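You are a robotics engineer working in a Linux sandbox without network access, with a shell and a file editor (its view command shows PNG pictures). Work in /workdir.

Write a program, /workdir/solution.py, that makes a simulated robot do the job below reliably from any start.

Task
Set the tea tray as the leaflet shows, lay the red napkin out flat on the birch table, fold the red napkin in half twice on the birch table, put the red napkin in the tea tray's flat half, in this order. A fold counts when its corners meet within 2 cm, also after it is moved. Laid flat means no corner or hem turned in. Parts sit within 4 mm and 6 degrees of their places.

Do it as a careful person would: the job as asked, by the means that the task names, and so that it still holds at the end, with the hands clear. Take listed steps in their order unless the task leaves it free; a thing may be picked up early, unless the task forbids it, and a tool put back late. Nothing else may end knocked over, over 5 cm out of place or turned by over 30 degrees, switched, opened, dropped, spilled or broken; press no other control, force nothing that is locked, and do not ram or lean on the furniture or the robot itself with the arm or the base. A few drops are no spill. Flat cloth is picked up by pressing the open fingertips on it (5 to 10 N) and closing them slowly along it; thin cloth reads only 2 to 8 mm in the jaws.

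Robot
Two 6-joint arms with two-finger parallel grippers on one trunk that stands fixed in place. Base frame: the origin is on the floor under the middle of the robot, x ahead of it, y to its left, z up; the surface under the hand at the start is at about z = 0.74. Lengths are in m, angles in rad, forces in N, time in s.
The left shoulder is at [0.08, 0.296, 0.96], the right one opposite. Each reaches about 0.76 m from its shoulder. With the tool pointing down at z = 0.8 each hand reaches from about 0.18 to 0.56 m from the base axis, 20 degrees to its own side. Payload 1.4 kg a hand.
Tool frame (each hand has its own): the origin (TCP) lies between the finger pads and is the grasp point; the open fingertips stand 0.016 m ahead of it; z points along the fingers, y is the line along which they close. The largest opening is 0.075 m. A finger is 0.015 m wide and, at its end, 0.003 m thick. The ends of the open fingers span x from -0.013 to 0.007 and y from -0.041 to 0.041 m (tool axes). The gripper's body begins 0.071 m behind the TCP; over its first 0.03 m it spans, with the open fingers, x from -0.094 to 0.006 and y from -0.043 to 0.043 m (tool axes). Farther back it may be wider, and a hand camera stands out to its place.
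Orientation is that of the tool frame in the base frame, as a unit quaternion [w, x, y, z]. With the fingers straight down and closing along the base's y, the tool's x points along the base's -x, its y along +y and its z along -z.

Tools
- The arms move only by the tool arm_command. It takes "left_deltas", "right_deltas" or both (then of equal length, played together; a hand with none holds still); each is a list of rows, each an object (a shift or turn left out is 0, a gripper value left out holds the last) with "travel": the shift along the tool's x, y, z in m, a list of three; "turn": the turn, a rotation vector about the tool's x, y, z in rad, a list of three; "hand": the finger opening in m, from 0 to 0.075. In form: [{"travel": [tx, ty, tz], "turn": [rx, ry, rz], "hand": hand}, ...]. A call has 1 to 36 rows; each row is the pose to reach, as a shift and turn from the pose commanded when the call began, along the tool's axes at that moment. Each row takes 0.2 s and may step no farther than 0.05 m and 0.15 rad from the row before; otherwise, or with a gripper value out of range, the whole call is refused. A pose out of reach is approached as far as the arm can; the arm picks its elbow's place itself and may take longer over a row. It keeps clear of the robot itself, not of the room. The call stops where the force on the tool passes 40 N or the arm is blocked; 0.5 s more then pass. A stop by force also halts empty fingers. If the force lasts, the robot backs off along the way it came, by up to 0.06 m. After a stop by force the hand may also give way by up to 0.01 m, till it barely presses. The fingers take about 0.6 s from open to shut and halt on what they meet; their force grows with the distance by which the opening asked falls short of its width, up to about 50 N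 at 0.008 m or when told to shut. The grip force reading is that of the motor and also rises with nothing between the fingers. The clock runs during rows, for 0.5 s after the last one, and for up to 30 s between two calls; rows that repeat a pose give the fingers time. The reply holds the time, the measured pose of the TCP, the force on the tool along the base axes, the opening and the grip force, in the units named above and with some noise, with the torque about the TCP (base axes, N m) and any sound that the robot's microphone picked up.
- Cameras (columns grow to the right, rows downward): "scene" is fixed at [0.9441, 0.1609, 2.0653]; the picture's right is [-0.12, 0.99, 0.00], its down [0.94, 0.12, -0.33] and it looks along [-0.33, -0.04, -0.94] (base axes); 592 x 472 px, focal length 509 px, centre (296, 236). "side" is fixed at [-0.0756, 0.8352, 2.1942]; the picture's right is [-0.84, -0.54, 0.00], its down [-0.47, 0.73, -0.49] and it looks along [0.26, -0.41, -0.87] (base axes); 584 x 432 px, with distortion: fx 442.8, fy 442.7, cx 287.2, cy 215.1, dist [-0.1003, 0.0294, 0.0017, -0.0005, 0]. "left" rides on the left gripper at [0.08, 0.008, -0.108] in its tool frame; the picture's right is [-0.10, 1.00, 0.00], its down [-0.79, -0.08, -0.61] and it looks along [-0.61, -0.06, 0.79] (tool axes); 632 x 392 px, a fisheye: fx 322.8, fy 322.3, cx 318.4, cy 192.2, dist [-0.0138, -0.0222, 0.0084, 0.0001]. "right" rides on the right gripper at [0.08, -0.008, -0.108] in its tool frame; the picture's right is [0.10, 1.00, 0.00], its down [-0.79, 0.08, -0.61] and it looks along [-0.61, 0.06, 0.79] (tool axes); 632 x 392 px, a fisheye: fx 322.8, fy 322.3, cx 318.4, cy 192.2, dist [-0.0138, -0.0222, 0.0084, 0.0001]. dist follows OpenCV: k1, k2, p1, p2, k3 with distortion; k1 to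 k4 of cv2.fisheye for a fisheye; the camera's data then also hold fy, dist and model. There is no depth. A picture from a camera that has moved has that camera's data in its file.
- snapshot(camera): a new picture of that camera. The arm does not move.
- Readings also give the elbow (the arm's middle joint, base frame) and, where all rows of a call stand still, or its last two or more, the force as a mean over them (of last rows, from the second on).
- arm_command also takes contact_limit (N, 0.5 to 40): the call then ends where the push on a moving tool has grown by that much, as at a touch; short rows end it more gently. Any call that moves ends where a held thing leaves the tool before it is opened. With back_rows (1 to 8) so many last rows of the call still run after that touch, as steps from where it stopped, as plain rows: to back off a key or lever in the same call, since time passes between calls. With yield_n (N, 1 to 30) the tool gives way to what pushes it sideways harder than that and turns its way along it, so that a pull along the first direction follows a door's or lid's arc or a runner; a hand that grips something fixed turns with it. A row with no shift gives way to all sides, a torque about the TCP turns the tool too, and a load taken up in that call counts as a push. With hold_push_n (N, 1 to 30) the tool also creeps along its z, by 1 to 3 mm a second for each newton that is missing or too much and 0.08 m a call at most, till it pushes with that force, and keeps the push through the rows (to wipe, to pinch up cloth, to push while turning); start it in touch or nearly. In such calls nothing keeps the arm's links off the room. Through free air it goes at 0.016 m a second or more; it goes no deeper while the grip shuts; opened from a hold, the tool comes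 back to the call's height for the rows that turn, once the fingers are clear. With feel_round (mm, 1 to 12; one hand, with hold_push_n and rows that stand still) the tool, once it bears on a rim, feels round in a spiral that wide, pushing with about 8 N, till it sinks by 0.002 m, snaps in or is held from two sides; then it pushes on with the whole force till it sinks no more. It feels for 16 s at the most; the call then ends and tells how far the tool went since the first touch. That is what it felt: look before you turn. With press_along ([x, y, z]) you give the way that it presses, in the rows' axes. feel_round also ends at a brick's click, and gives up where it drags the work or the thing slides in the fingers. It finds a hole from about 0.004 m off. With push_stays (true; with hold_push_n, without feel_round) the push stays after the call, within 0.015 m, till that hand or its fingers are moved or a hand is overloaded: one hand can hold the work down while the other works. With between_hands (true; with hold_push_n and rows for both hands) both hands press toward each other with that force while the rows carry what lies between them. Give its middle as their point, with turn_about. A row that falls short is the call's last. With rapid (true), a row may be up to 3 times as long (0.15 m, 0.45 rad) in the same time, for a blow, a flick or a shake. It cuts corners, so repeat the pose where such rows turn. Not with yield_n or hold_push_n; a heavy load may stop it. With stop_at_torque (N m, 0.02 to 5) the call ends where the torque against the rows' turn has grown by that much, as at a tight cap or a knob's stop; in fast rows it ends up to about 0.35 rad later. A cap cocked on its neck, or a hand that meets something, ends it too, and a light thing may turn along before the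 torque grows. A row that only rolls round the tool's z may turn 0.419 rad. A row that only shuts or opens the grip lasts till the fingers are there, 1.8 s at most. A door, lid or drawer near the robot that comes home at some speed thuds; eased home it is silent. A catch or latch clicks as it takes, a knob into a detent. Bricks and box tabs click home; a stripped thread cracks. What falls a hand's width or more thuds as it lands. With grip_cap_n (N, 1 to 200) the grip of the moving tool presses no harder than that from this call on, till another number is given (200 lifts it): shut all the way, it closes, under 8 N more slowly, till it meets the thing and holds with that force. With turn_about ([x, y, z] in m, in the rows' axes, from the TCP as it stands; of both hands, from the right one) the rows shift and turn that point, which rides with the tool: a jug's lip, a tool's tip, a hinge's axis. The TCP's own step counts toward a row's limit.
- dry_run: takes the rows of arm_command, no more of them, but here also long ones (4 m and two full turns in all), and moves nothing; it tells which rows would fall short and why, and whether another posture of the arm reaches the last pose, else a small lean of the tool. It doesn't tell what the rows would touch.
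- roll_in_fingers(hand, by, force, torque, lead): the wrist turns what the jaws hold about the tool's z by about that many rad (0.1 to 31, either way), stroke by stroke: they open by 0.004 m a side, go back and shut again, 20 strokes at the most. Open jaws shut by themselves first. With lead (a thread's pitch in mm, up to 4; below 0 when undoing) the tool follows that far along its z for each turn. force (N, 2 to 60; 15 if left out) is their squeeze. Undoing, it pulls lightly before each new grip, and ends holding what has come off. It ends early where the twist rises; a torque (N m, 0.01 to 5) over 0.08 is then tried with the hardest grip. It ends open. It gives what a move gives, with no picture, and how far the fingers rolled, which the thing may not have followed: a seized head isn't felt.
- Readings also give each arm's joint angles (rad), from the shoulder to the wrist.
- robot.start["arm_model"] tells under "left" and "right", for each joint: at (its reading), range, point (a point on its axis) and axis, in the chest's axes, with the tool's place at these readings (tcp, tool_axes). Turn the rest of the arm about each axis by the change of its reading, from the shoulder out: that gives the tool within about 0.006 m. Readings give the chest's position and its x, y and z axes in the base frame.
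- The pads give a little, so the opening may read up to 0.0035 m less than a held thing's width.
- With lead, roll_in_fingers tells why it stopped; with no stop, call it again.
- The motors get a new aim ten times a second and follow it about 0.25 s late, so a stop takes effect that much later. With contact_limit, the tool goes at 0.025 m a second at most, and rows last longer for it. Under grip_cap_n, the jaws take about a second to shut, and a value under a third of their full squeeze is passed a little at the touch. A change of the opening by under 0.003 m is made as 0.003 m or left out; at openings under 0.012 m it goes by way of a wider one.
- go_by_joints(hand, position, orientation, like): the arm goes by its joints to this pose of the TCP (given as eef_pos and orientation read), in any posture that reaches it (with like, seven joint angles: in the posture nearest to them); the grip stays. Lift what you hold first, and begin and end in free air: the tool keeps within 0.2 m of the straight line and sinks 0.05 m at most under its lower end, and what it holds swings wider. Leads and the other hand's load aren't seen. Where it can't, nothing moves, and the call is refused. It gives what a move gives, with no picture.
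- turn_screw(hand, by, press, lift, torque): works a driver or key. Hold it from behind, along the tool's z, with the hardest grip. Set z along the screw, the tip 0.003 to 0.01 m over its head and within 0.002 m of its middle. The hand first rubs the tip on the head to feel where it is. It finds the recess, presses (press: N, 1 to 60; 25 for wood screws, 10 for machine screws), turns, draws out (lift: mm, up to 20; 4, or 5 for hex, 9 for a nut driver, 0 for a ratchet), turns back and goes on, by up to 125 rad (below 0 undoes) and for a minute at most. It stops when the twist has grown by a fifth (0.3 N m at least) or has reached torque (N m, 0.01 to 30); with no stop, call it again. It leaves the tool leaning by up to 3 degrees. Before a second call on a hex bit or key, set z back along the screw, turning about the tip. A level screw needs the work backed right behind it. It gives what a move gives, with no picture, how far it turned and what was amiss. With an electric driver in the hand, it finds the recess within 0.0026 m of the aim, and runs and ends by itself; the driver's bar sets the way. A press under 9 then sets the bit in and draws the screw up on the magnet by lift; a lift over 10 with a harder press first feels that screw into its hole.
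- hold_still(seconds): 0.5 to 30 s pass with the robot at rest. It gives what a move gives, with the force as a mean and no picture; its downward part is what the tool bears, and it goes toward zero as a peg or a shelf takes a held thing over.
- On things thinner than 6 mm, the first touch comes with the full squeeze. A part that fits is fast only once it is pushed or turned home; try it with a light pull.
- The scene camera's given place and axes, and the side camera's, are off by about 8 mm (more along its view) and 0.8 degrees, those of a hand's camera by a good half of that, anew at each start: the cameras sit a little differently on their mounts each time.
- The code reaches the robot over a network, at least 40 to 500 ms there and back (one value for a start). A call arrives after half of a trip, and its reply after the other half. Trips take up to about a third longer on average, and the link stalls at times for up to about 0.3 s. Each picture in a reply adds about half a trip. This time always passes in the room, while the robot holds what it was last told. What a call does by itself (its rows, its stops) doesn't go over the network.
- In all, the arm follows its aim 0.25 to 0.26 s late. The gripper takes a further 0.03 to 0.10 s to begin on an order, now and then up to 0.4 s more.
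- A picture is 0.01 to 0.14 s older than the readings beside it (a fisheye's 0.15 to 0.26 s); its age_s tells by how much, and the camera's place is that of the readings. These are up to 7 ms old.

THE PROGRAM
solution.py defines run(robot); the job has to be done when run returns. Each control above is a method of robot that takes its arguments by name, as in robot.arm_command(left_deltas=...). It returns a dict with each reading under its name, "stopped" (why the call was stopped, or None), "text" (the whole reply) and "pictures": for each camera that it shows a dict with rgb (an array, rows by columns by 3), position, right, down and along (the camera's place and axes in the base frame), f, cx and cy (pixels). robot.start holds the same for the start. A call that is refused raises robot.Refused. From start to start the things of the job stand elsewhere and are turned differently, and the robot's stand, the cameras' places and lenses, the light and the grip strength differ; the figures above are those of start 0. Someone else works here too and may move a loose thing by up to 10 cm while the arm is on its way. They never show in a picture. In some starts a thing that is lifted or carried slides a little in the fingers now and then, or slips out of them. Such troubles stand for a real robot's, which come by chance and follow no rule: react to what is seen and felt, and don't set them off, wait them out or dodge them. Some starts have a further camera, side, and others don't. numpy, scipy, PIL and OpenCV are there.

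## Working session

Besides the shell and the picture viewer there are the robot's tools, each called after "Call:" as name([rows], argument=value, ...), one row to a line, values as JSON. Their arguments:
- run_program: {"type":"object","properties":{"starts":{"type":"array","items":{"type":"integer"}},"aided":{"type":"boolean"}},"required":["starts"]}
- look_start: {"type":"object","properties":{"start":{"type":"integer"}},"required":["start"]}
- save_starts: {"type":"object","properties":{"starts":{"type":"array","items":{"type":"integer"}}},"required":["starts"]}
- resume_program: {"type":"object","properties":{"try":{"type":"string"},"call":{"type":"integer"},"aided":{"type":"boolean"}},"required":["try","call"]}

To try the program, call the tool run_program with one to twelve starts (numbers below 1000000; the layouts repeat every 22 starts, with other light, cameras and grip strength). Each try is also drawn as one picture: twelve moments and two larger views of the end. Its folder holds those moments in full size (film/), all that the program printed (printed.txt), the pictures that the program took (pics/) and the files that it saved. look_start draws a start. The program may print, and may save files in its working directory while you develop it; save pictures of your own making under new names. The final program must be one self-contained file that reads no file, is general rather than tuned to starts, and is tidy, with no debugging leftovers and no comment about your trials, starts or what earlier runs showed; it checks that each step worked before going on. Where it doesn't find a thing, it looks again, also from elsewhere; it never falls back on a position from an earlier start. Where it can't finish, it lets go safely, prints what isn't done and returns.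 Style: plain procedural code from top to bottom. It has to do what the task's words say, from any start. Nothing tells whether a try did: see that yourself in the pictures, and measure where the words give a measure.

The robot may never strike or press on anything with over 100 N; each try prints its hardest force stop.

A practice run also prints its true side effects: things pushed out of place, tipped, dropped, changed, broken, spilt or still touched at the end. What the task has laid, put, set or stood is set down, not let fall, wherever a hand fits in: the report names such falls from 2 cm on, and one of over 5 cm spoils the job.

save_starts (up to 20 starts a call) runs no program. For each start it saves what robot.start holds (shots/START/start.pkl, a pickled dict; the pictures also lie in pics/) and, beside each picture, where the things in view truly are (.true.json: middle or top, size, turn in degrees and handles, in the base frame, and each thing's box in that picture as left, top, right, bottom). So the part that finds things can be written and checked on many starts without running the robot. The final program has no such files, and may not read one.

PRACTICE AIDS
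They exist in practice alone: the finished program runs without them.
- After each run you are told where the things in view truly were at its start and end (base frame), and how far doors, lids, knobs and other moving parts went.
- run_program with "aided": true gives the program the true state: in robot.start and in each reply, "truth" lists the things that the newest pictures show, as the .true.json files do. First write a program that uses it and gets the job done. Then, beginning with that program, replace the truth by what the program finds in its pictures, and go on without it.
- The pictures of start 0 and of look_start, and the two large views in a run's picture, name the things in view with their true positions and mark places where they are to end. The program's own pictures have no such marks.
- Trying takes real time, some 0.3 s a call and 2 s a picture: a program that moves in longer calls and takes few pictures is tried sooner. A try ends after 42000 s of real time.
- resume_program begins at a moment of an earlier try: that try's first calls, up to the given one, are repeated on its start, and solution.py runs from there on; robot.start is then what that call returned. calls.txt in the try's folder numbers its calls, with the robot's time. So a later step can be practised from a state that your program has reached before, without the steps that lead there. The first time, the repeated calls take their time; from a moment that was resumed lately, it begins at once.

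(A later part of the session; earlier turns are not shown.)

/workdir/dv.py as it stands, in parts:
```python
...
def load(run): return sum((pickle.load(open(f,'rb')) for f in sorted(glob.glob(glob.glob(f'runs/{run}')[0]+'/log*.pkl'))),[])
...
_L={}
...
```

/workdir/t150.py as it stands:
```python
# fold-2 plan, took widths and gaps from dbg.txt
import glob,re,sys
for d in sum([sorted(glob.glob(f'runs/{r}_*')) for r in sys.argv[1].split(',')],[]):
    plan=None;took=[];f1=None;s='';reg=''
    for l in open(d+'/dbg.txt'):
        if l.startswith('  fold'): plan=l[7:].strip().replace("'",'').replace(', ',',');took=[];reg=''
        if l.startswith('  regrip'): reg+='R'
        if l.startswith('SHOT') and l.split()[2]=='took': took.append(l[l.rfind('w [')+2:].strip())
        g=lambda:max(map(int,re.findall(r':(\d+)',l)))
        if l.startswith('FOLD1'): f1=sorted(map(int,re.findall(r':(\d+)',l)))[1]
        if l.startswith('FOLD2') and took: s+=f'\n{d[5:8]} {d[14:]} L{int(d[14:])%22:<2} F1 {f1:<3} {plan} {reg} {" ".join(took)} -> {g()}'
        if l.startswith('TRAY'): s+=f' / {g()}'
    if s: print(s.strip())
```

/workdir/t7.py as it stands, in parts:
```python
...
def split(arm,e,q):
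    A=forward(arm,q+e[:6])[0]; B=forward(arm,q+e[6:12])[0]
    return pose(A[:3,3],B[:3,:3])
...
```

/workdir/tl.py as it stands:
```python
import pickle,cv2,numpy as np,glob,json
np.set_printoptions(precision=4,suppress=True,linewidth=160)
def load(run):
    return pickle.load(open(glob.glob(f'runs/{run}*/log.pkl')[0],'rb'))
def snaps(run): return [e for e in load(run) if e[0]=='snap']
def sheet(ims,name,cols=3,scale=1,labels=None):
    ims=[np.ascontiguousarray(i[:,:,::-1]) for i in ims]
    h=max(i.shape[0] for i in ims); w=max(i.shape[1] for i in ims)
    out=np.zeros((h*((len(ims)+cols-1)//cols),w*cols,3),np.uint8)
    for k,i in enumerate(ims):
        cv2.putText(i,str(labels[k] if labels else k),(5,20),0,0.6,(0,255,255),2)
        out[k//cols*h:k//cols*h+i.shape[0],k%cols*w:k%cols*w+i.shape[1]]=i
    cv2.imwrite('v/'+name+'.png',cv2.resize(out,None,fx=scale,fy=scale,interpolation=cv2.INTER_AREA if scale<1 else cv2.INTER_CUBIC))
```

View /workdir/v/a.png

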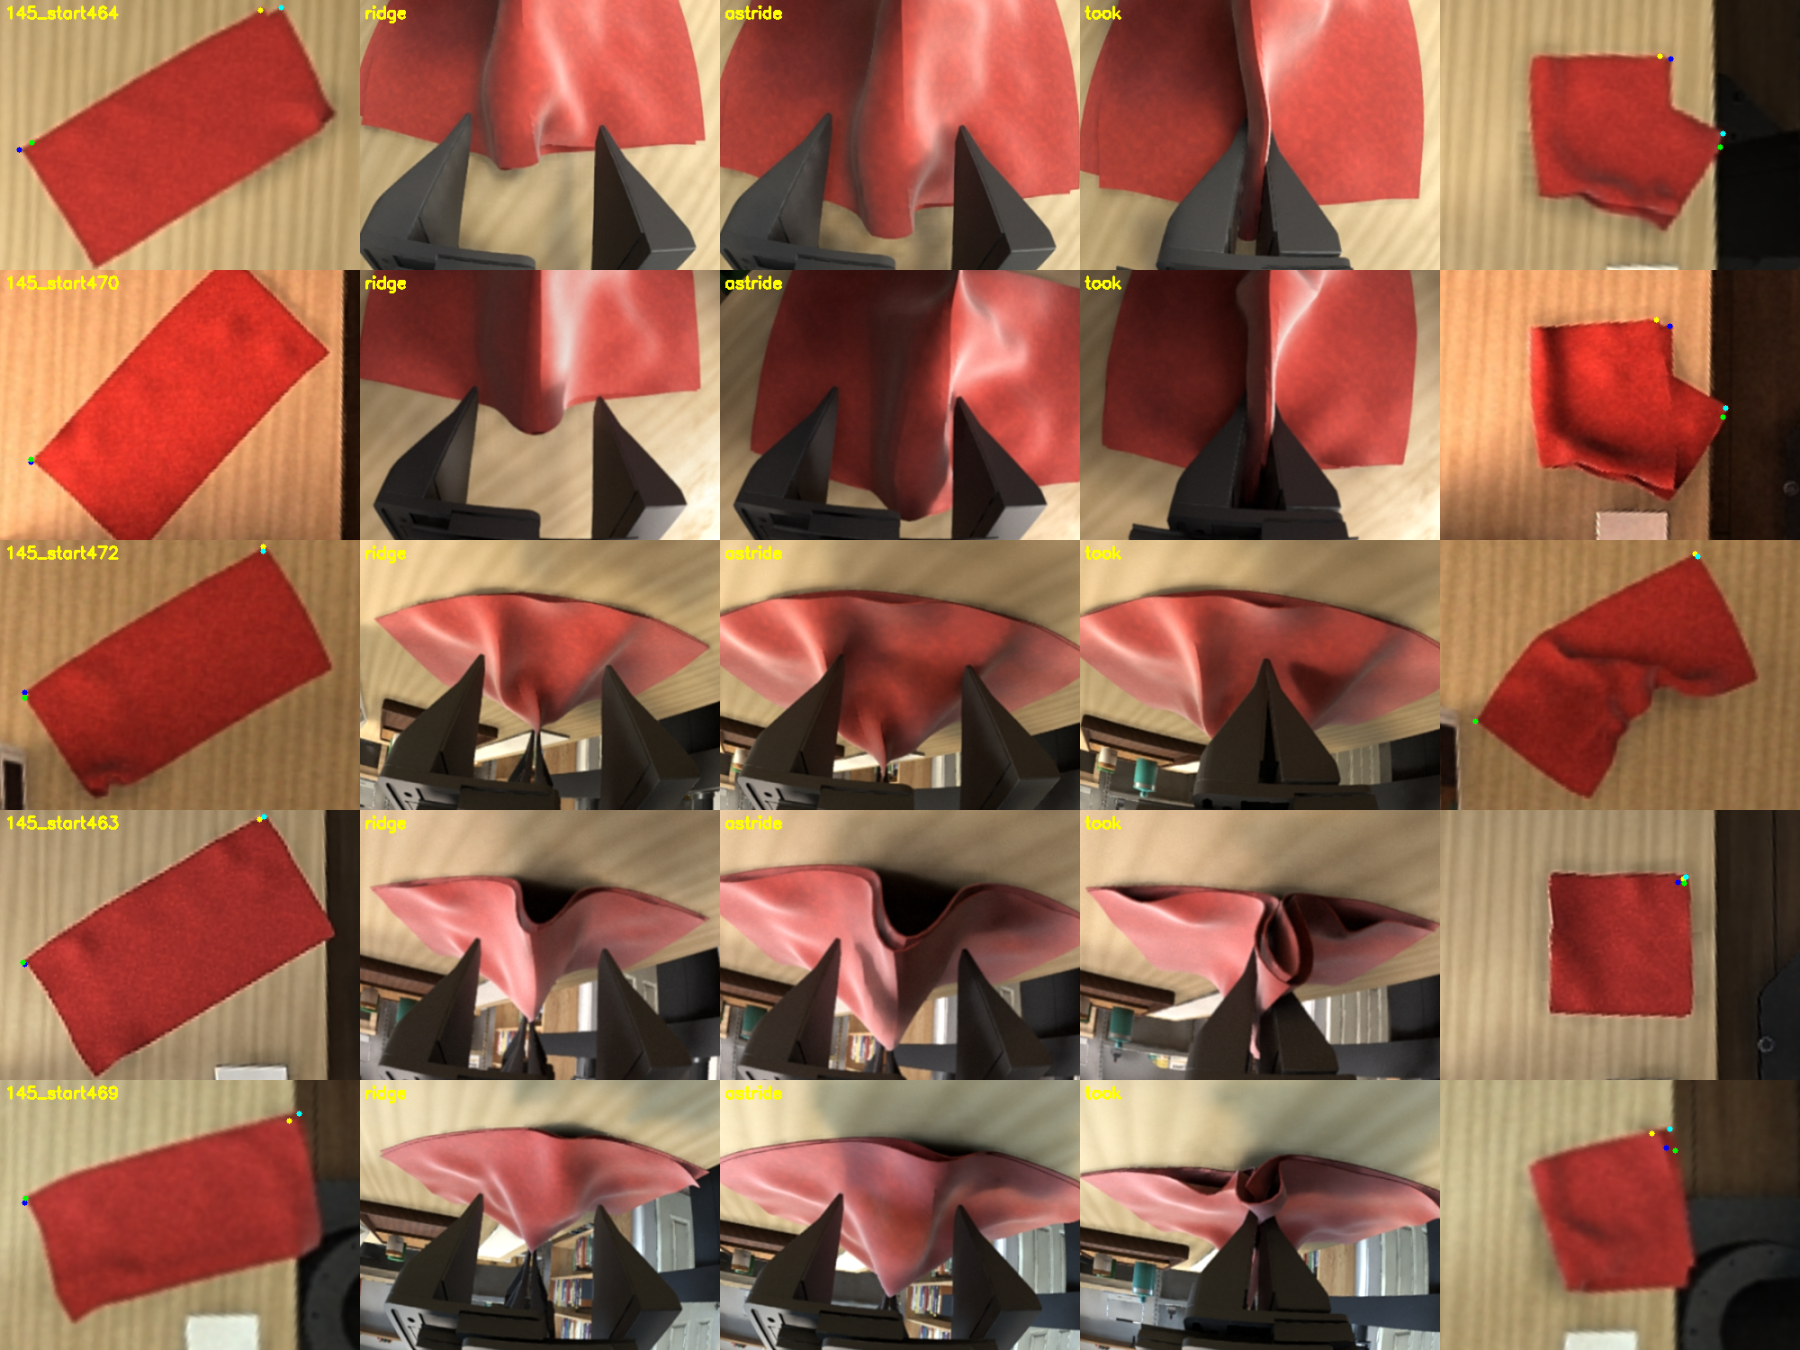

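```bash
cd /workdir && python3 t150.py 141,142,143 2>&1 | cut -c1-200; cat src/f_hands.py
```

```text
141 396 L0  F1 13  0.29 {l: [(-60,44),(-90,45)],r: [(-60,35),(-90,20)]}  [19, 89] [19, 65] [19, 61] -> 15 / 16
141 398 L2  F1 14  0.38 {l: [(-73,40),(-90,41)],r: [(-253,40),(90,24)]}  [20, 32] -> 24 / 21
141 399 L3  F1 18  0.38 {l: [(-61,40),(-90,41)],r: [(-241,40),(90,24)]}  [20, 30] -> 19 / 18
141 400 L4  F1 10  0.48 {l: [(-59,40),(-90,41)],r: [(-239,40),(90,24)]}  [23, 27] -> 7 / 13
141 401 L5  F1 5   0.48 {l: [(-59,40),(-90,41)],r: [(-239,40),(90,24)]}  [23, 25] -> 8 / 14
141 402 L6  F1 8   0.2 {l: [(-58,44),(-90,45)],r: [(-238,35),(90,20)]}  [22, 34] -> 8 / 11
141 404 L8  F1 7   0.46 {l: [(-72,40),(-90,41)],r: [(-252,40),(90,24)]}  [22, 30] -> 9 / 12
141 405 L9  F1 12  0.06 {l: [(-59,40),(-90,41)],r: [(-239,35),(90,20)]}  [21, 29] -> 12 / 14
141 406 L10 F1 8   0.12 {l: [(-58,35),(-90,36)],r: [(-238,40),(90,24)]}  [23, 30] -> 11 / 8
142 408 L12 F1 10  0.46 {l: [(-60,40),(-90,41)],r: [(-240,40),(90,24)]}  [23, 26] -> 62
142 408 L12 F1 4   0.37 {l: [(-58,44),(-90,45)],r: [(-238,35),(90,20)]}  [23, 40] -> 7 / 6
142 409 L13 F1 16  0.35 {l: [(-59,44),(-90,45)],r: [(-239,35),(90,20)]}  [21, 25] -> 18 / 21
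142 410 L14 F1 8   0.46 {l: [(-59,40),(-90,41)],r: [(-239,40),(90,24)]}  [21, 27] -> 10 / 8
142 411 L15 F1 21  0.1 {l: [(-61,40),(-90,41)],r: [(-241,40),(90,24)]}  [20, 110] [20, 46] -> 27 / 16
142 412 L16 F1 7   0.37 {l: [(-58,44),(-90,45)],r: [(-238,35),(90,20)]}  [20, 31] -> 12 / 8
142 413 L17 F1 10  0.24 {l: [(-57,44),(-90,45)],r: [(-57,35),(-90,20)]}  [20, 27] -> 5 / 8
142 414 L18 F1 3   0.1 {l: [(-61,40),(-90,41)],r: [(-241,40),(90,24)]}  [22, 28] -> 3 / 8
142 415 L19 F1 23  0.46 {l: [(-57,40),(-90,41)],r: [(-237,40),(90,24)]}  [19, 0] [19, 0] [19, 0] -> 69
142 415 L19 F1 8   0.48 {l: [(-58,40),(-90,41)],r: [(-238,40),(90,24)]}  [19, 0] [19, 0] [19, 0] -> 103
142 416 L20 F1 10  0.38 {l: [(-60,44),(-90,45)],r: [(-240,35),(90,20)]}  [22, 89] [22, 92] [22, 83] -> 133
142 417 L21 F1 20  0.48 {l: [(-73,40),(-90,41)],r: [(-253,40),(90,24)]}  [22, 33] -> 14 / 7
142 429 L11 F1 10  0.47 {l: [(-60,40),(-90,41)],r: [(-240,40),(90,24)]}  [19, 34] -> 15 / 15
143 425 L7  F1 7   -0.19 {l: [(-74,40),(-75,41)],r: [(-254,40),(-255,24)]}  [22, 27] -> 14 / 21


# ---------------------------------------------------------------- planning moves with cloth

PINCH = 0.055                              # the opening from which a pleat is taken up
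STROKE = 0.004                             # the opening with which cloth is stroked
STIFFNESS = np.array([340, 350, 350, 35, 18, 12])       # of the joints, in N m per rad
GIVE = 0.00015                             # of the links, in m per N


def fingertips(spot, azimuth, lean, level=0.0):
    """The tool's pose when its fingertips are `level` over a spot of the table."""
    axes = tool(azimuth, lean)
    return pose((spot[0], spot[1], TABLE_Z + level) - axes @ (np.clip(0.04 * lean, -0.006, 0.007), 0, TIP), axes)


TURNS, LEANS = (values.ravel() * DEG for values in np.meshgrid(np.arange(0, 360, 15), np.r_[-40:41:10, 48]))
SLIDING = 2 * np.maximum(np.abs(LEANS) - 12 * DEG, 0) ** 2       # the fault of fingers that slide as they press
BODY_POINTS = np.vstack([HAND_POINTS[HAND_POINTS[:, 2] < -0.02], box_corners((-0.08, -0.005), (-0.035, 0.035), (-0.2,))])
# Balls (x, y, z, radius) that hold a hand and its camera.
HAND_BALLS = np.vstack([(-0.003, 0, 0.002, 0.016), (-0.012, 0, -0.025, 0.025), (-0.028, 0, -0.052, 0.033),
                        np.c_[box_corners((-0.022, -0.066), (-0.018, 0.018), (-0.095,)), [0.032] * 4],
                        (-0.044, 0, -0.13, 0.045), (0.025, 0, -0.12, 0.015), (0.05, 0, -0.12, 0.015), (0.088, 0, -0.118, 0.025)])


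def arm_balls(w, hand, frames):
    """Balls that hold an arm from its elbow on, its wrist's motor last, for many tool poses: their middles and radii."""
    arm = w["arms"][hand]
    swing, lift, elbow, bend = solve_joints(arm, frames).T[:4, :, None]
    out, pitch = np.c_[toward(arm["signs"][0] * swing[:, 0]), 0 * swing], bend + lift + elbow - np.pi / 2
    wrist = at_each(frames, arm["wrist"][None])[:, 0]
    knuckle = wrist - arm["link"] * (np.cos(pitch) * out - np.sin(pitch) * UP)
    motor = knuckle + (wrist - knuckle) / 3 + 0.06 * (np.sin(pitch) * out + np.cos(pitch) * UP)
    elbow = (arm["base"] + arm["shoulder"][0] * out + arm["shoulder"][2] * UP
             + arm["upper"] * (np.sin(lift) * out + np.cos(lift) * UP))
    links = np.concatenate([np.linspace(elbow, knuckle, 6, axis=1), np.linspace(wrist, knuckle, 2, False, axis=1)], 1)
    return (np.concatenate([links, at_each(frames, HAND_BALLS[:, :3]), motor[:, None]], 1),
            np.r_[[0.048] * 8, HAND_BALLS[:, 3], 0.032])


def apart_marks(w, frames):
    """Marks for how far the arms keep apart, with each of the left one's tool poses and each of the right one's."""
    (left, radii), (right, _) = (arm_balls(w, hand, np.array(frames[hand])) for hand in HANDS)
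    gaps = cdist(left.reshape(-1, 3), right.reshape(-1, 3)).reshape(len(left), len(radii), len(right), len(radii))
    gaps -= radii + radii[:, None, None]
    return np.minimum(gaps[:, :-1, :, :-1].min((1, 3)) / 0.025 - 0.7, gaps.min((1, 3)) / 0.004)


def pose_marks(w, hand, frames):
    """Marks for tool poses: 1 where the arm is well within its range and clear of things, below 0 where it isn't."""
    points = at_each(frames, BODY_POINTS)
    x, y, z = np.moveaxis(apply(inverse(on_table(w["places"]["table"])), points), -1, 0)
    leaflet, bench = np.max([-x, -0.18 - y, z - 0.28], 0).min(-1), np.maximum(y + TABLE[1] + 0.08, z - 0.2).min(-1)
    gaps = np.min([clearance(w, points), plate_clearance(points), leaflet, bench], 0)
    return np.minimum(np.minimum(joint_room(w, hand, frames) / 0.12, gaps / 0.012), 1)


TIP_POSES = np.array([fingertips((0, 0), turn + np.pi / 2, lean, -TABLE_Z) for turn, lean in zip(TURNS, LEANS)])


def tool_choices(w, hand, spot, closing=0.0, level=0.0, roll=(0, 0, 0), which=slice(None)):
    """Poses with the fingertips on a spot, for each lean and each turn from a closing direction; and their marks."""
    frames = pose(np.r_[spot, TABLE_Z + level], rot(roll) @ rot(closing * UP)) @ TIP_POSES[which]
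    return frames, pose_marks(w, hand, frames) - 0.3 * LEANS[which] ** 2


def stances(w, spots, closings, faults, level=0.0, roll=(0, 0, 0)):
    """The likeliest of each hand's tool choices, given their faults: indices, poses, and a mark for each pair.

    A hand with no spot stays where it is.
    """
    indices, frames, marks = {}, {}, {}
    for hand in HANDS:
        indices[hand], frames[hand], marks[hand] = np.zeros(1, int), aim(w, hand)[None], np.ones(1)
        if hand in spots:
            which = np.flatnonzero(faults[hand] < 1)
            poses, worth = tool_choices(w, hand, spots[hand], closings[hand], level, roll, which)
            best = np.argsort(faults[hand][which] - worth)[:max(1, min(40, np.sum(worth > 0)))]
            indices[hand], frames[hand], marks[hand] = which[best], poses[best], worth[best]
    return indices, frames, np.minimum(np.minimum.outer(marks["left"], marks["right"]), apart_marks(w, frames))


def reaching(w, hand, targets, enough=1):
    """Poses in the air, with the fingers pointed farther outward where the arm needs that; and their marks."""
    tips, pitches = at_each(targets, TIP * UP[None]), np.arange(0, 80, 5) * DEG
    turns = pitches[:, None] * unit(np.cross(tips - w["arms"][hand]["base"], UP))
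    poses = np.repeat(targets[:, None], len(pitches), 1)
    poses[..., :3, 3] -= tips
    poses[..., :3, :] = Rotation.from_rotvec(turns.reshape(-1, 3)).as_matrix().reshape(turns.shape + (3,)) @ poses[..., :3, :]
    poses[..., :3, 3] += tips
    marks = pose_marks(w, hand, poses.reshape(-1, 4, 4)).reshape(poses.shape[:2])
    best = np.arange(len(targets)), (np.minimum(marks, enough) - 0.5 * pitches).argmax(1)
    return poses[best], marks[best]


def routes_of(w, starts, ends, turn, trail, steps):
    """Poses that take the hands from `starts` to `ends`, turning round each other by `turn`.

    A step is the share of the way, a shift along `trail` and a rise.
    """
    first, last = (np.mean([frame[:3, 3] for frame in frames.values()], 0) for frames in (starts, ends))
    return {hand: [starts[hand], *reaching(w, hand, np.array([
        pose(first + share * (last - first) + np.r_[ahead * trail, up], rot(share * turn * UP))
        @ between(pose(-first) @ starts[hand], inverse(pose(last, rot(turn * UP))) @ ends[hand], share)
        for share, ahead, up in steps]))[0]] for hand in starts}


def route_mark(w, routes):
    """A mark for moving one or both hands through their lists of poses."""
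    count = max(map(len, routes.values()))
    apart_mark = np.diag(apart_marks(w, {hand: routes.get(hand, [aim(w, hand)] * count) for hand in HANDS})).min()
    return min(apart_mark, *(pose_marks(w, hand, np.array(route)).min() for hand, route in routes.items()))


def with_risk(mark):
    """A mark, lowered further where it leaves little room for corrections."""
    return mark - 2 * np.maximum(0.35 - mark, 0)


def plan_carry(w, spots, closings, choices, strictness, level=0.008):
    """The best way to take cloth at `spots` (one per hand) and bring it to one of `choices`.

    A choice is its worth, the hands' spots and closing directions at the end, the cloth's turn, the direction in
    which it trails, the rotation vector by which the fingers are then tilted, and the steps of the route.
    `strictness` weighs the left and the right hand's keeping to their closing directions, not twisting the cloth,
    and not swinging it in its own plane. Returns a mark and the routes.
    """
    askew = {hand: weight * wrapped(TURNS, np.pi) ** 2 + SLIDING for hand, weight in zip(HANDS, strictness)}
    twisted = (strictness[2] * wrapped(TURNS - TURNS[:, None]) ** 2
               + strictness[3] * ((LEANS - LEANS[:, None]) * np.cos(TURNS)) ** 2)
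    taken, firsts, taking = stances(w, spots, closings, askew)
    pairs = np.argwhere(taking > 0)
    best = (-np.inf, None)
    for worth, ends, directions, turn, trail, tilt, steps in sorted(choices, key=lambda choice: -choice[0]):
        if not len(pairs) or worth + taking.max() <= best[0]:
            break
        faults = {hand: (hand in spots) * (askew[hand][:, None] + twisted)[taken[hand]] for hand in HANDS}
        laid, lasts, laying = stances(w, ends, directions, {hand: faults[hand].min(0) for hand in ends}, level, tilt)
        if worth + laying.max() <= best[0] or laying.max() <= 0:
            continue
        _, ahead, up = max(map(tuple, steps))
        left, right = (reaching(w, hand, pose(np.r_[ahead * trail, up]) @ lasts[hand])[1] + 9 * (hand not in spots) for hand in HANDS)
        laying = np.minimum(laying, np.minimum.outer(left, right))
        left, right = (faults[hand][:, laid[hand]][pairs[:, side]] for side, hand in enumerate(HANDS))
        worths = worth - (left[:, :, None] + right[:, None]) / 2
        hopes = worths + with_risk(np.minimum(taking[taking > 0][:, None, None], np.where(laying > 0, laying, -np.inf)))
        for _ in range(5):
            pair, *last = where = np.unravel_index(hopes.argmax(), hopes.shape)
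            if hopes[where] <= best[0]:
                break
            routes = routes_of(w, *({hand: frames[hand][picks[HANDS.index(hand)]] for hand in spots}
                                    for frames, picks in ((firsts, pairs[pair]), (lasts, last))), turn, trail, steps)
            mark = route_mark(w, routes)
            found = min(hopes[where], worths[where] + with_risk(mark))
            if mark > 0 and found > best[0]:
                best = (found, routes)
            alike = [np.cos(turns[:, None] - turns) > 0.7 for hand in HANDS for turns in (TURNS[taken[hand]], TURNS[laid[hand]])]
            hopes[np.ix_(alike[0][pairs[pair, 0], pairs[:, 0]] & alike[2][pairs[pair, 1], pairs[:, 1]],
                         alike[1][last[0]], alike[3][last[1]])] = -np.inf
    return best


def plan_slide(w, paths, closings=None):
    """The best routes for sliding fingertips through lists of spots on the table, and a mark for them.

    `closings` gives the direction in which the fingers are to close at each spot.
    """
    count, frames, marks = max(map(len, paths.values())), {}, {}
    faults = SLIDING / 2 + 0.1 * LEANS ** 2 + bool(closings) * wrapped(TURNS, np.pi) ** 2
    for hand in HANDS:
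        frames[hand], marks[hand] = np.tile(aim(w, hand), (count, 1, 1, 1)), np.ones(1)
        if hand in paths:
            poses, worths = zip(*(tool_choices(w, hand, *stop) for stop in zip(paths[hand], closings or [0] * count)))
            worth = np.min(worths, 0)
            worth = np.where(worth > -0.1, 0.1 * worth + np.minimum(worth, 0.5) - faults, -np.inf)
            best = np.argsort(-worth)[:60]
            frames[hand], marks[hand] = np.array(poses)[:, best], worth[best]
    gaps = np.min([apart_marks(w, {hand: frames[hand][stop] for hand in HANDS}) for stop in range(count)], 0)
    pairs = np.minimum(np.where(gaps > 0, gaps, -np.inf), np.minimum.outer(*marks.values()))
    pairs += 0.01 * np.add.outer(*marks.values()) - 0.05 * np.maximum(2 - gaps, 0)
    picks = dict(zip(HANDS, np.unravel_index(pairs.argmax(), pairs.shape)))
    return pairs.max(), {hand: list(frames[hand][:, picks[hand]]) for hand in paths}


def go_high(w, targets, width, level=TRAVEL_Z):
    """Take hands to their poses by the high route: together, or one by one where they might meet. True if they are there."""
    for way in ((1, 0, 0), (0, 1, 0.5), (1, 1, 1), None):
        routes = {hand: high_route(w, hand, target, level) for hand, target in targets.items()}
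        turns = [list(routes)]
        if len(routes) > 1:
            marks = np.minimum(apart_marks(w, {hand: [aim(w, hand)] + routes[hand] for hand in HANDS}), 2)
            orders = [np.diag(marks), np.r_[marks[:, 0], marks[-1]], np.r_[marks[0], marks[:, -1]]]
            turns = [turns, [["left"], ["right"]], [["right"], ["left"]]][np.argmax([order.mean() for order in orders])]
        if all([move_hands(w, {hand: routes[hand] for hand in turn}, grips={hand: width for hand in turn}, rest=1)
                for turn in turns]):
            return True
        for hand in targets if way else ():
            outward = np.multiply(way, (1, np.sign(w["arms"][hand]["base"][1]), 1))
            move(w, hand, shifted(aim(w, hand), 0.04 * outward), speed=0.08)
    return False


# ---------------------------------------------------------------- handling cloth

def settle(w, hands=HANDS):
    come_to_rest(w)
    w["commanded"].update({hand: read_pose(w, hand) for hand in hands})


def tip_of(frame):
    return apply(frame, UP * TIP)


def has_cloth(w, hand):
    return 0.0009 < opening(w, hand) < 0.02


def cloth_shift(w, view, red, spot):
    """How far the cloth round a spot lies from where a map has it, as a picture shows it; also how well that fits."""
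    xs, ys = map_axes(w)
    row, column = int((spot[0] - xs[0]) / CELL), int((spot[1] - ys[0]) / CELL)
    seen = np.pad(red_map(w, view), 100)[row + 60:row + 141, column + 60:column + 141]
    known = np.pad(red, 100)[row + 35:row + 166, column + 35:column + 166]
    fits = cv2.matchTemplate(known, seen, cv2.TM_CCORR) / max(1, np.abs(seen).sum())
    shifts = -grid((25 * CELL, CELL), (25 * CELL, CELL))
    best = np.argmax(fits.ravel() - np.linalg.norm(shifts, axis=1))
    return shifts[best], fits.ravel()[best]


def poised(w, hand, target):
    """A pose in the air over one on the cloth."""
    return reaching(w, hand, shifted(target, 0.06 * UP)[None], 0.2)[0][0]


def hover(w, targets, red, width, smooth=False):
    """Bring the fingertips over their poses on the cloth. Returns the poses as corrected by a look, or None if the
    cloth isn't as the map has it. A `smooth` napkin's outline tells each hand exactly where it is."""
    if not go_high(w, {hand: poised(w, hand, target) for hand, target in targets.items()}, width):
        return None
    come_to_rest(w)
    if smooth and has_moved(w, red):
        return None
    targets, hems = dict(targets), hems_of(napkin_outline(w, red))
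    for hand, target in targets.items():
        view = look(w, hand, *[hems] * smooth)
        shift, fits = cloth_shift(w, view, red, tip_of(target))
        print("  cloth shift", hand, np.round(shift * 1000), round(float(fits), 2))  #DBG
        if fits < 0.7:
            return None
        targets[hand] = target if smooth else shifted(target, np.r_[shift, 0])
    for level in (0.025, 0.011)[:1 + smooth]:
        if not move_hands(w, {hand: [shifted(target, level * UP)] for hand, target in targets.items()}, 0.04):
            return None
        settle(w, targets)
    return targets


def has_moved(w, red):
    """Whether the napkin now shows where a map has none of it."""
    fresh = (red_map(w, take(w, w["fixed"][0])) > 0) & (cv2.dilate(red, np.ones((7, 7), np.uint8)) < 0)
    print("  fresh red", fresh.sum() * CELL ** 2 * 1e4)  #DBG
    return fresh.sum() * CELL ** 2 > 0.0008


def pressing(w, hand, frame, force):
    """The pose to ask for so that fingertips that touch the table in a pose press straight down on it."""
    arm = w["arms"][hand]
    q = solve_joints(arm, frame)
    heights = np.array([tip_of(forward(arm, q + step)[0])[2] for step in 1e-4 * np.eye(7, 6)])
    bent = forward(arm, q - force * (heights[:6] - heights[6]) / 1e-4 / STIFFNESS)[0]
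    return shifted(bent @ inverse(forward(arm, q)[0]) @ frame, -GIVE * force * UP)


def press(w, targets, force):
    """Press fingertips on the cloth, from just over it, both alike. Returns the poses in which they touch it."""
    touching, aims = dict(targets), dict(targets)
    print("  above", {hand[0]: np.round((tip_of(hand_pose(w, hand)) - tip_of(targets[hand])) * 1000, 1) for hand in targets})  #DBG
    for push in np.multiply(force, (0.5, 0.8, 1.1)):
        move_hands(w, {hand: [pressing(w, hand, frame, push)] for hand, frame in aims.items()}, 0.03, rest=2)
        for hand, frame in touching.items():
            now, tip = hand_pose(w, hand), tip_of(aims[hand])
            off = tip_of(now) - tip_of(frame)
            rise, levelling = (off[2] + GIVE * push) * UP, rot(0.7 * now[2, 1] * np.cross(UP, now[:3, 1]))
            touching[hand] = shifted(frame, rise)
            aims[hand] = pose(tip + rise - off * (0.7, 0.7, 0), levelling) @ shifted(aims[hand], -tip)
        print("  press", {hand[0]: (np.round((tip_of(hand_pose(w, hand)) - tip_of(targets[hand])) * 1000, 1), w["reading"][hand + "_ft_force"][2], round(float(np.arcsin(hand_pose(w, hand)[2, 1]) / DEG), 1)) for hand in targets})  #DBG
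    return touching


def pinch(w, targets, force, eased=False):
    """Press open fingertips on the cloth and close them slowly along it. If `eased`, they shut only once they are off
    the table, so that no second pleat springs up beside them. Returns each hand's pressing pose and its opening before."""
    touching = press(w, targets, force)
    pressed = {hand: (aim(w, hand), opening(w, hand)) for hand in targets}
    lifted = {hand: [shifted(frame, (0.003 + 0.001 * eased) * UP)] for hand, frame in touching.items()}
    widths = [{hand: share * width for hand, (_, width) in pressed.items()} for share in np.r_[np.linspace(1, 0, 8)[1:], 0]]
    while len(widths) > 3 * eased:
        play(w, {hand: [frame] for hand, (frame, _) in pressed.items()}, widths.pop(0), grip_cap_n=200)
    move_hands(w, lifted, 0.05, rest=2 * eased)
    for grips in widths:
        play(w, lifted, grips)
    print("  pinch", {hand[0]: (opening(w, hand), np.round((tip_of(hand_pose(w, hand)) - tip_of(touching[hand])) * 1000, 1)) for hand in touching})  #DBG
    return pressed


def unpinch(w, pressed):
    """Let pleats go by opening the fingers while they press on them, which spreads them out again."""
    pressed = {hand: pressed[hand] for hand in pressed if has_cloth(w, hand)}
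    if pressed:
        shares = np.r_[0, np.linspace(0, 1, 8)]
        move_hands(w, {hand: [frame] for hand, (frame, _) in pressed.items()}, 0.03)
        play(w, {hand: [frame] * len(shares) for hand, (frame, _) in pressed.items()},
             {hand: shares * width for hand, (_, width) in pressed.items()})
        move_hands(w, {hand: [shifted(hand_pose(w, hand), 0.008 * UP)] for hand in pressed}, 0.05)


def withdraw(w, hands, width=0.02):
    """Open the fingers a little and draw them back from the cloth."""
    play(w, {hand: [aim(w, hand)] * 2 for hand in hands}, {hand: max(width, opening(w, hand)) for hand in hands})
    routes = {}
    for hand in hands:
        ways = unit(np.linspace(-aim(w, hand)[:3, 2], UP + (0.4, 0, 0), 6))
        frames = near_poses(aim(w, hand), 0.05 * ways)
        routes[hand] = [frames[np.argmax(np.minimum(pose_marks(w, hand, frames), 0.5) - 0.02 * np.arange(6))]]
    move_hands(w, routes, speed=0.06)
    settle(w, hands)


def let_down(w, hands):
    """Let go of a crease: the finger on the side where the cloth trails stays, the other one moves away over the table
    as far as there is room."""
    paths, widths = {}, {}
    for hand in hands:
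        closing = aim(w, hand)[:3, 1]
        away = np.r_[-np.sign(closing[:2] @ w["trail"]) * closing[:2], abs(closing[2])]
        for wide in (0.04, 0.03, 0.022, 0.015):
            widths[hand] = np.linspace(0, wide, 6)[1:]
            paths[hand] = [shifted(aim(w, hand), width / 2 * away) for width in widths[hand]]
            points = apply(paths[hand][-1], hand_points(wide + 0.02))
            if clearance(w, points[points[:, 2] > TABLE_Z]) > 0:
                break
    print("  let down", [width[-1] for width in widths.values()])  #DBG
    for row in range(5):
        play(w, {hand: [paths[hand][row]] for hand in hands}, {hand: widths[hand][row] for hand in hands})


def take_cloth(w, red, routes, force, width=PINCH, smooth=False, eased=False):
    """Pinch the cloth where the routes begin. True if each hand holds it; else it is left lying."""
    targets = hover(w, {hand: route[0] for hand, route in routes.items()}, red, width, smooth)
    if targets is None:
        return False
    pressed = pinch(w, targets, force, eased)
    if holding(w, routes):
        return True
    unpinch(w, pressed)
    withdraw(w, list(routes))
    return False


def slide(w, red, options, closings=None):
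    """Press fingertips on the cloth and slide it along the table. Of the `options`, each a list of spots per hand,
    an early one that is well within reach is taken. With `closings` the fingers are open. True if it was done."""
    plans = [plan_slide(w, paths, closings) for paths in options]
    mark, routes = plans[np.argmax([plan[0] - 0.03 * rank for rank, plan in enumerate(plans)])]
    print("  slide", round(mark, 2), describe(routes), {h[0]: np.round(table_coords(w, [apply(p, UP * TIP)[:2] for p in r]), 2).tolist() for h, r in routes.items()})  #DBG
    width = OPEN if closings else STROKE
    targets = mark > -np.inf and hover(w, {hand: route[0] for hand, route in routes.items()}, red, width)
    if not targets or not move_hands(w, {hand: [shifted(targets[hand], 0.006 * UP)] for hand in routes}, 0.04):
        return False
    for hand, route in routes.items():
        lagging = route[:-1] + [shifted(route[-1], 0.01 * unit(route[-1][:3, 3] - route[-2][:3, 3]))]
        routes[hand] = [shifted(step, (aim(w, hand) - route[0])[:3, 3]) for step in lagging]
    length = sum(max(apart(*route[leg:leg + 2])[0] for route in routes.values()) for leg in range(len(lagging) - 1))
    paths = rows_along(routes, max(0.04, length / 5))
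    done = play(w, {hand: routes[hand][:1] * 7 + path[:29] for hand, path in paths.items()}, hold_push_n=4 if closings else 3)
    withdraw(w, list(routes), width)
    return done


def span(w, where):
    return np.subtract(*(apply(where(w, hand), UP * TIP) for hand in HANDS))


def pull_taut(w, routes, lag):
    """Part the hands till the cloth holds them back by `lag`; returns the routes, kept that far apart."""
    settle(w)
    for _ in range(7):
        step = 0.007 * unit(span(w, aim))
        move_hands(w, {hand: [shifted(aim(w, hand), side * step)] for hand, side in zip(HANDS, (1, -1))}, 0.05, rest=3)
        if np.linalg.norm(span(w, aim)) - np.linalg.norm(span(w, hand_pose)) > lag or not holding(w, HANDS):
            break
    planned = np.subtract(*(apply(routes[hand][-1], UP * TIP) for hand in HANDS))
    step = (unit(planned) * np.linalg.norm(span(w, aim)) - planned) / 2
    print("  taut", _, np.round(np.linalg.norm([span(w, aim), span(w, hand_pose), planned], axis=1) * 1000))  #DBG
    return {hand: [shifted(frame, side * step) for frame in routes[hand]] for hand, side in zip(HANDS, (1, -1))}


def holding(w, hands):
    return all(has_cloth(w, hand) for hand in hands)


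def carry(w, routes, speed, lag=0):
    """Follow routes with the cloth, pulling it taut at their highest step. True if it was held all the way.

    If it slips from one hand, the other still lays it down.
    """
    top = 1 + max(range(len(routes["left" if "left" in routes else "right"])),
                  key=lambda index: round(min(apply(route[index], UP * TIP)[2] for route in routes.values()), 2) + index * 1e-4)
    done = move_hands(w, {hand: route[1:top] for hand, route in routes.items()}, speed, rest=2)
    routes = {hand: route[top:] for hand, route in routes.items()}
    if lag and holding(w, routes):
        routes = pull_taut(w, routes, lag)
    shot(w, "hang", list(routes))  #DBG
    for _ in range(3):
        if move_hands(w, routes, 0.8 * speed, rest=2):
            return done and holding(w, routes)
        done, routes = False, {hand: route[-1:] for hand, route in routes.items()}
    return False
```

```bash
cd /workdir && cat > t161.py <<'E'
# t161.py RUN_startK[:n],... scale : took, hang l/r, laid l/r of fold 2
from dv import *
import sys,dv
ims=[];L=[]
def hand(log,c):
    im=list(log[c][2]['pictures'].values())[0]['rgb'][0:392,56:576].astype(np.float32); return cv2.resize(np.uint8(np.clip(255*(im/np.percentile(im,99.5))**0.9,0,255)),(400,300))
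for a in sys.argv[1].split(','):
    run,n=(a+':0').split(':')[:2]; log=load(run); lines=[l for l in open(f'runs/{run}/dbg.txt') if l.startswith('SHOT')]; S=[(int(l.split()[1]),l.split()[2]) for l in lines]
    b=[c for c,t in S if t=='fold2'][int(n)]; e=[c for c,t in S if t in('fold1','fold2') and c<b][-1]; S=[(c,t) for c,t in S if e<c<b]
    g=lambda tag,k=0:[c for c,t in S if t==tag][k]
    print(a,[l for l in lines if int(l.split()[1])==g('hang')][0].strip())
    ims+=[hand(log,g('took',-1)),hand(log,g('hang')),hand(log,g('hang')+1),hand(log,g('laid')),hand(log,g('laid')+1)]; L+=[a,'hang l','hang r','laid l','laid r']
    dv._L.clear()
sheet(ims,'a',5,float(sys.argv[2]),L)
E
python3 t161.py 145_start464,145_start470,142_start416,141_start396,145_start464:1 0.9
```

```text
145_start464 SHOT 646 hang t 1168 open 0.1 top 186 sides [31, 116, 21, 97] diag [94, 121] z [33, 55, -16, -14] w [23, 67]
145_start470 SHOT 674 hang t 941 open 0.11 top 194 sides [40, 127, 12, 111] diag [101, 137] z [37, 60, -17, -18] w [22, 77]
142_start416 SHOT 736 hang t 1254 open 0.09 top 207 sides [40, 133, 19, 120] diag [117, 139] z [51, 71, -18, -15] w [22, 85]
141_start396 SHOT 631 hang t 1000 open 0.12 top 195 sides [40, 18, 26, 7] diag [31, 37] z [58, 78, 63, 54] w [19, 27]
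145_start464:1 SHOT 939 hang t 1783 open 0.1 top 188 sides [10, 7, 26, 16] diag [11, 26] z [42, 34, 39, 53] w [20, 29]
```

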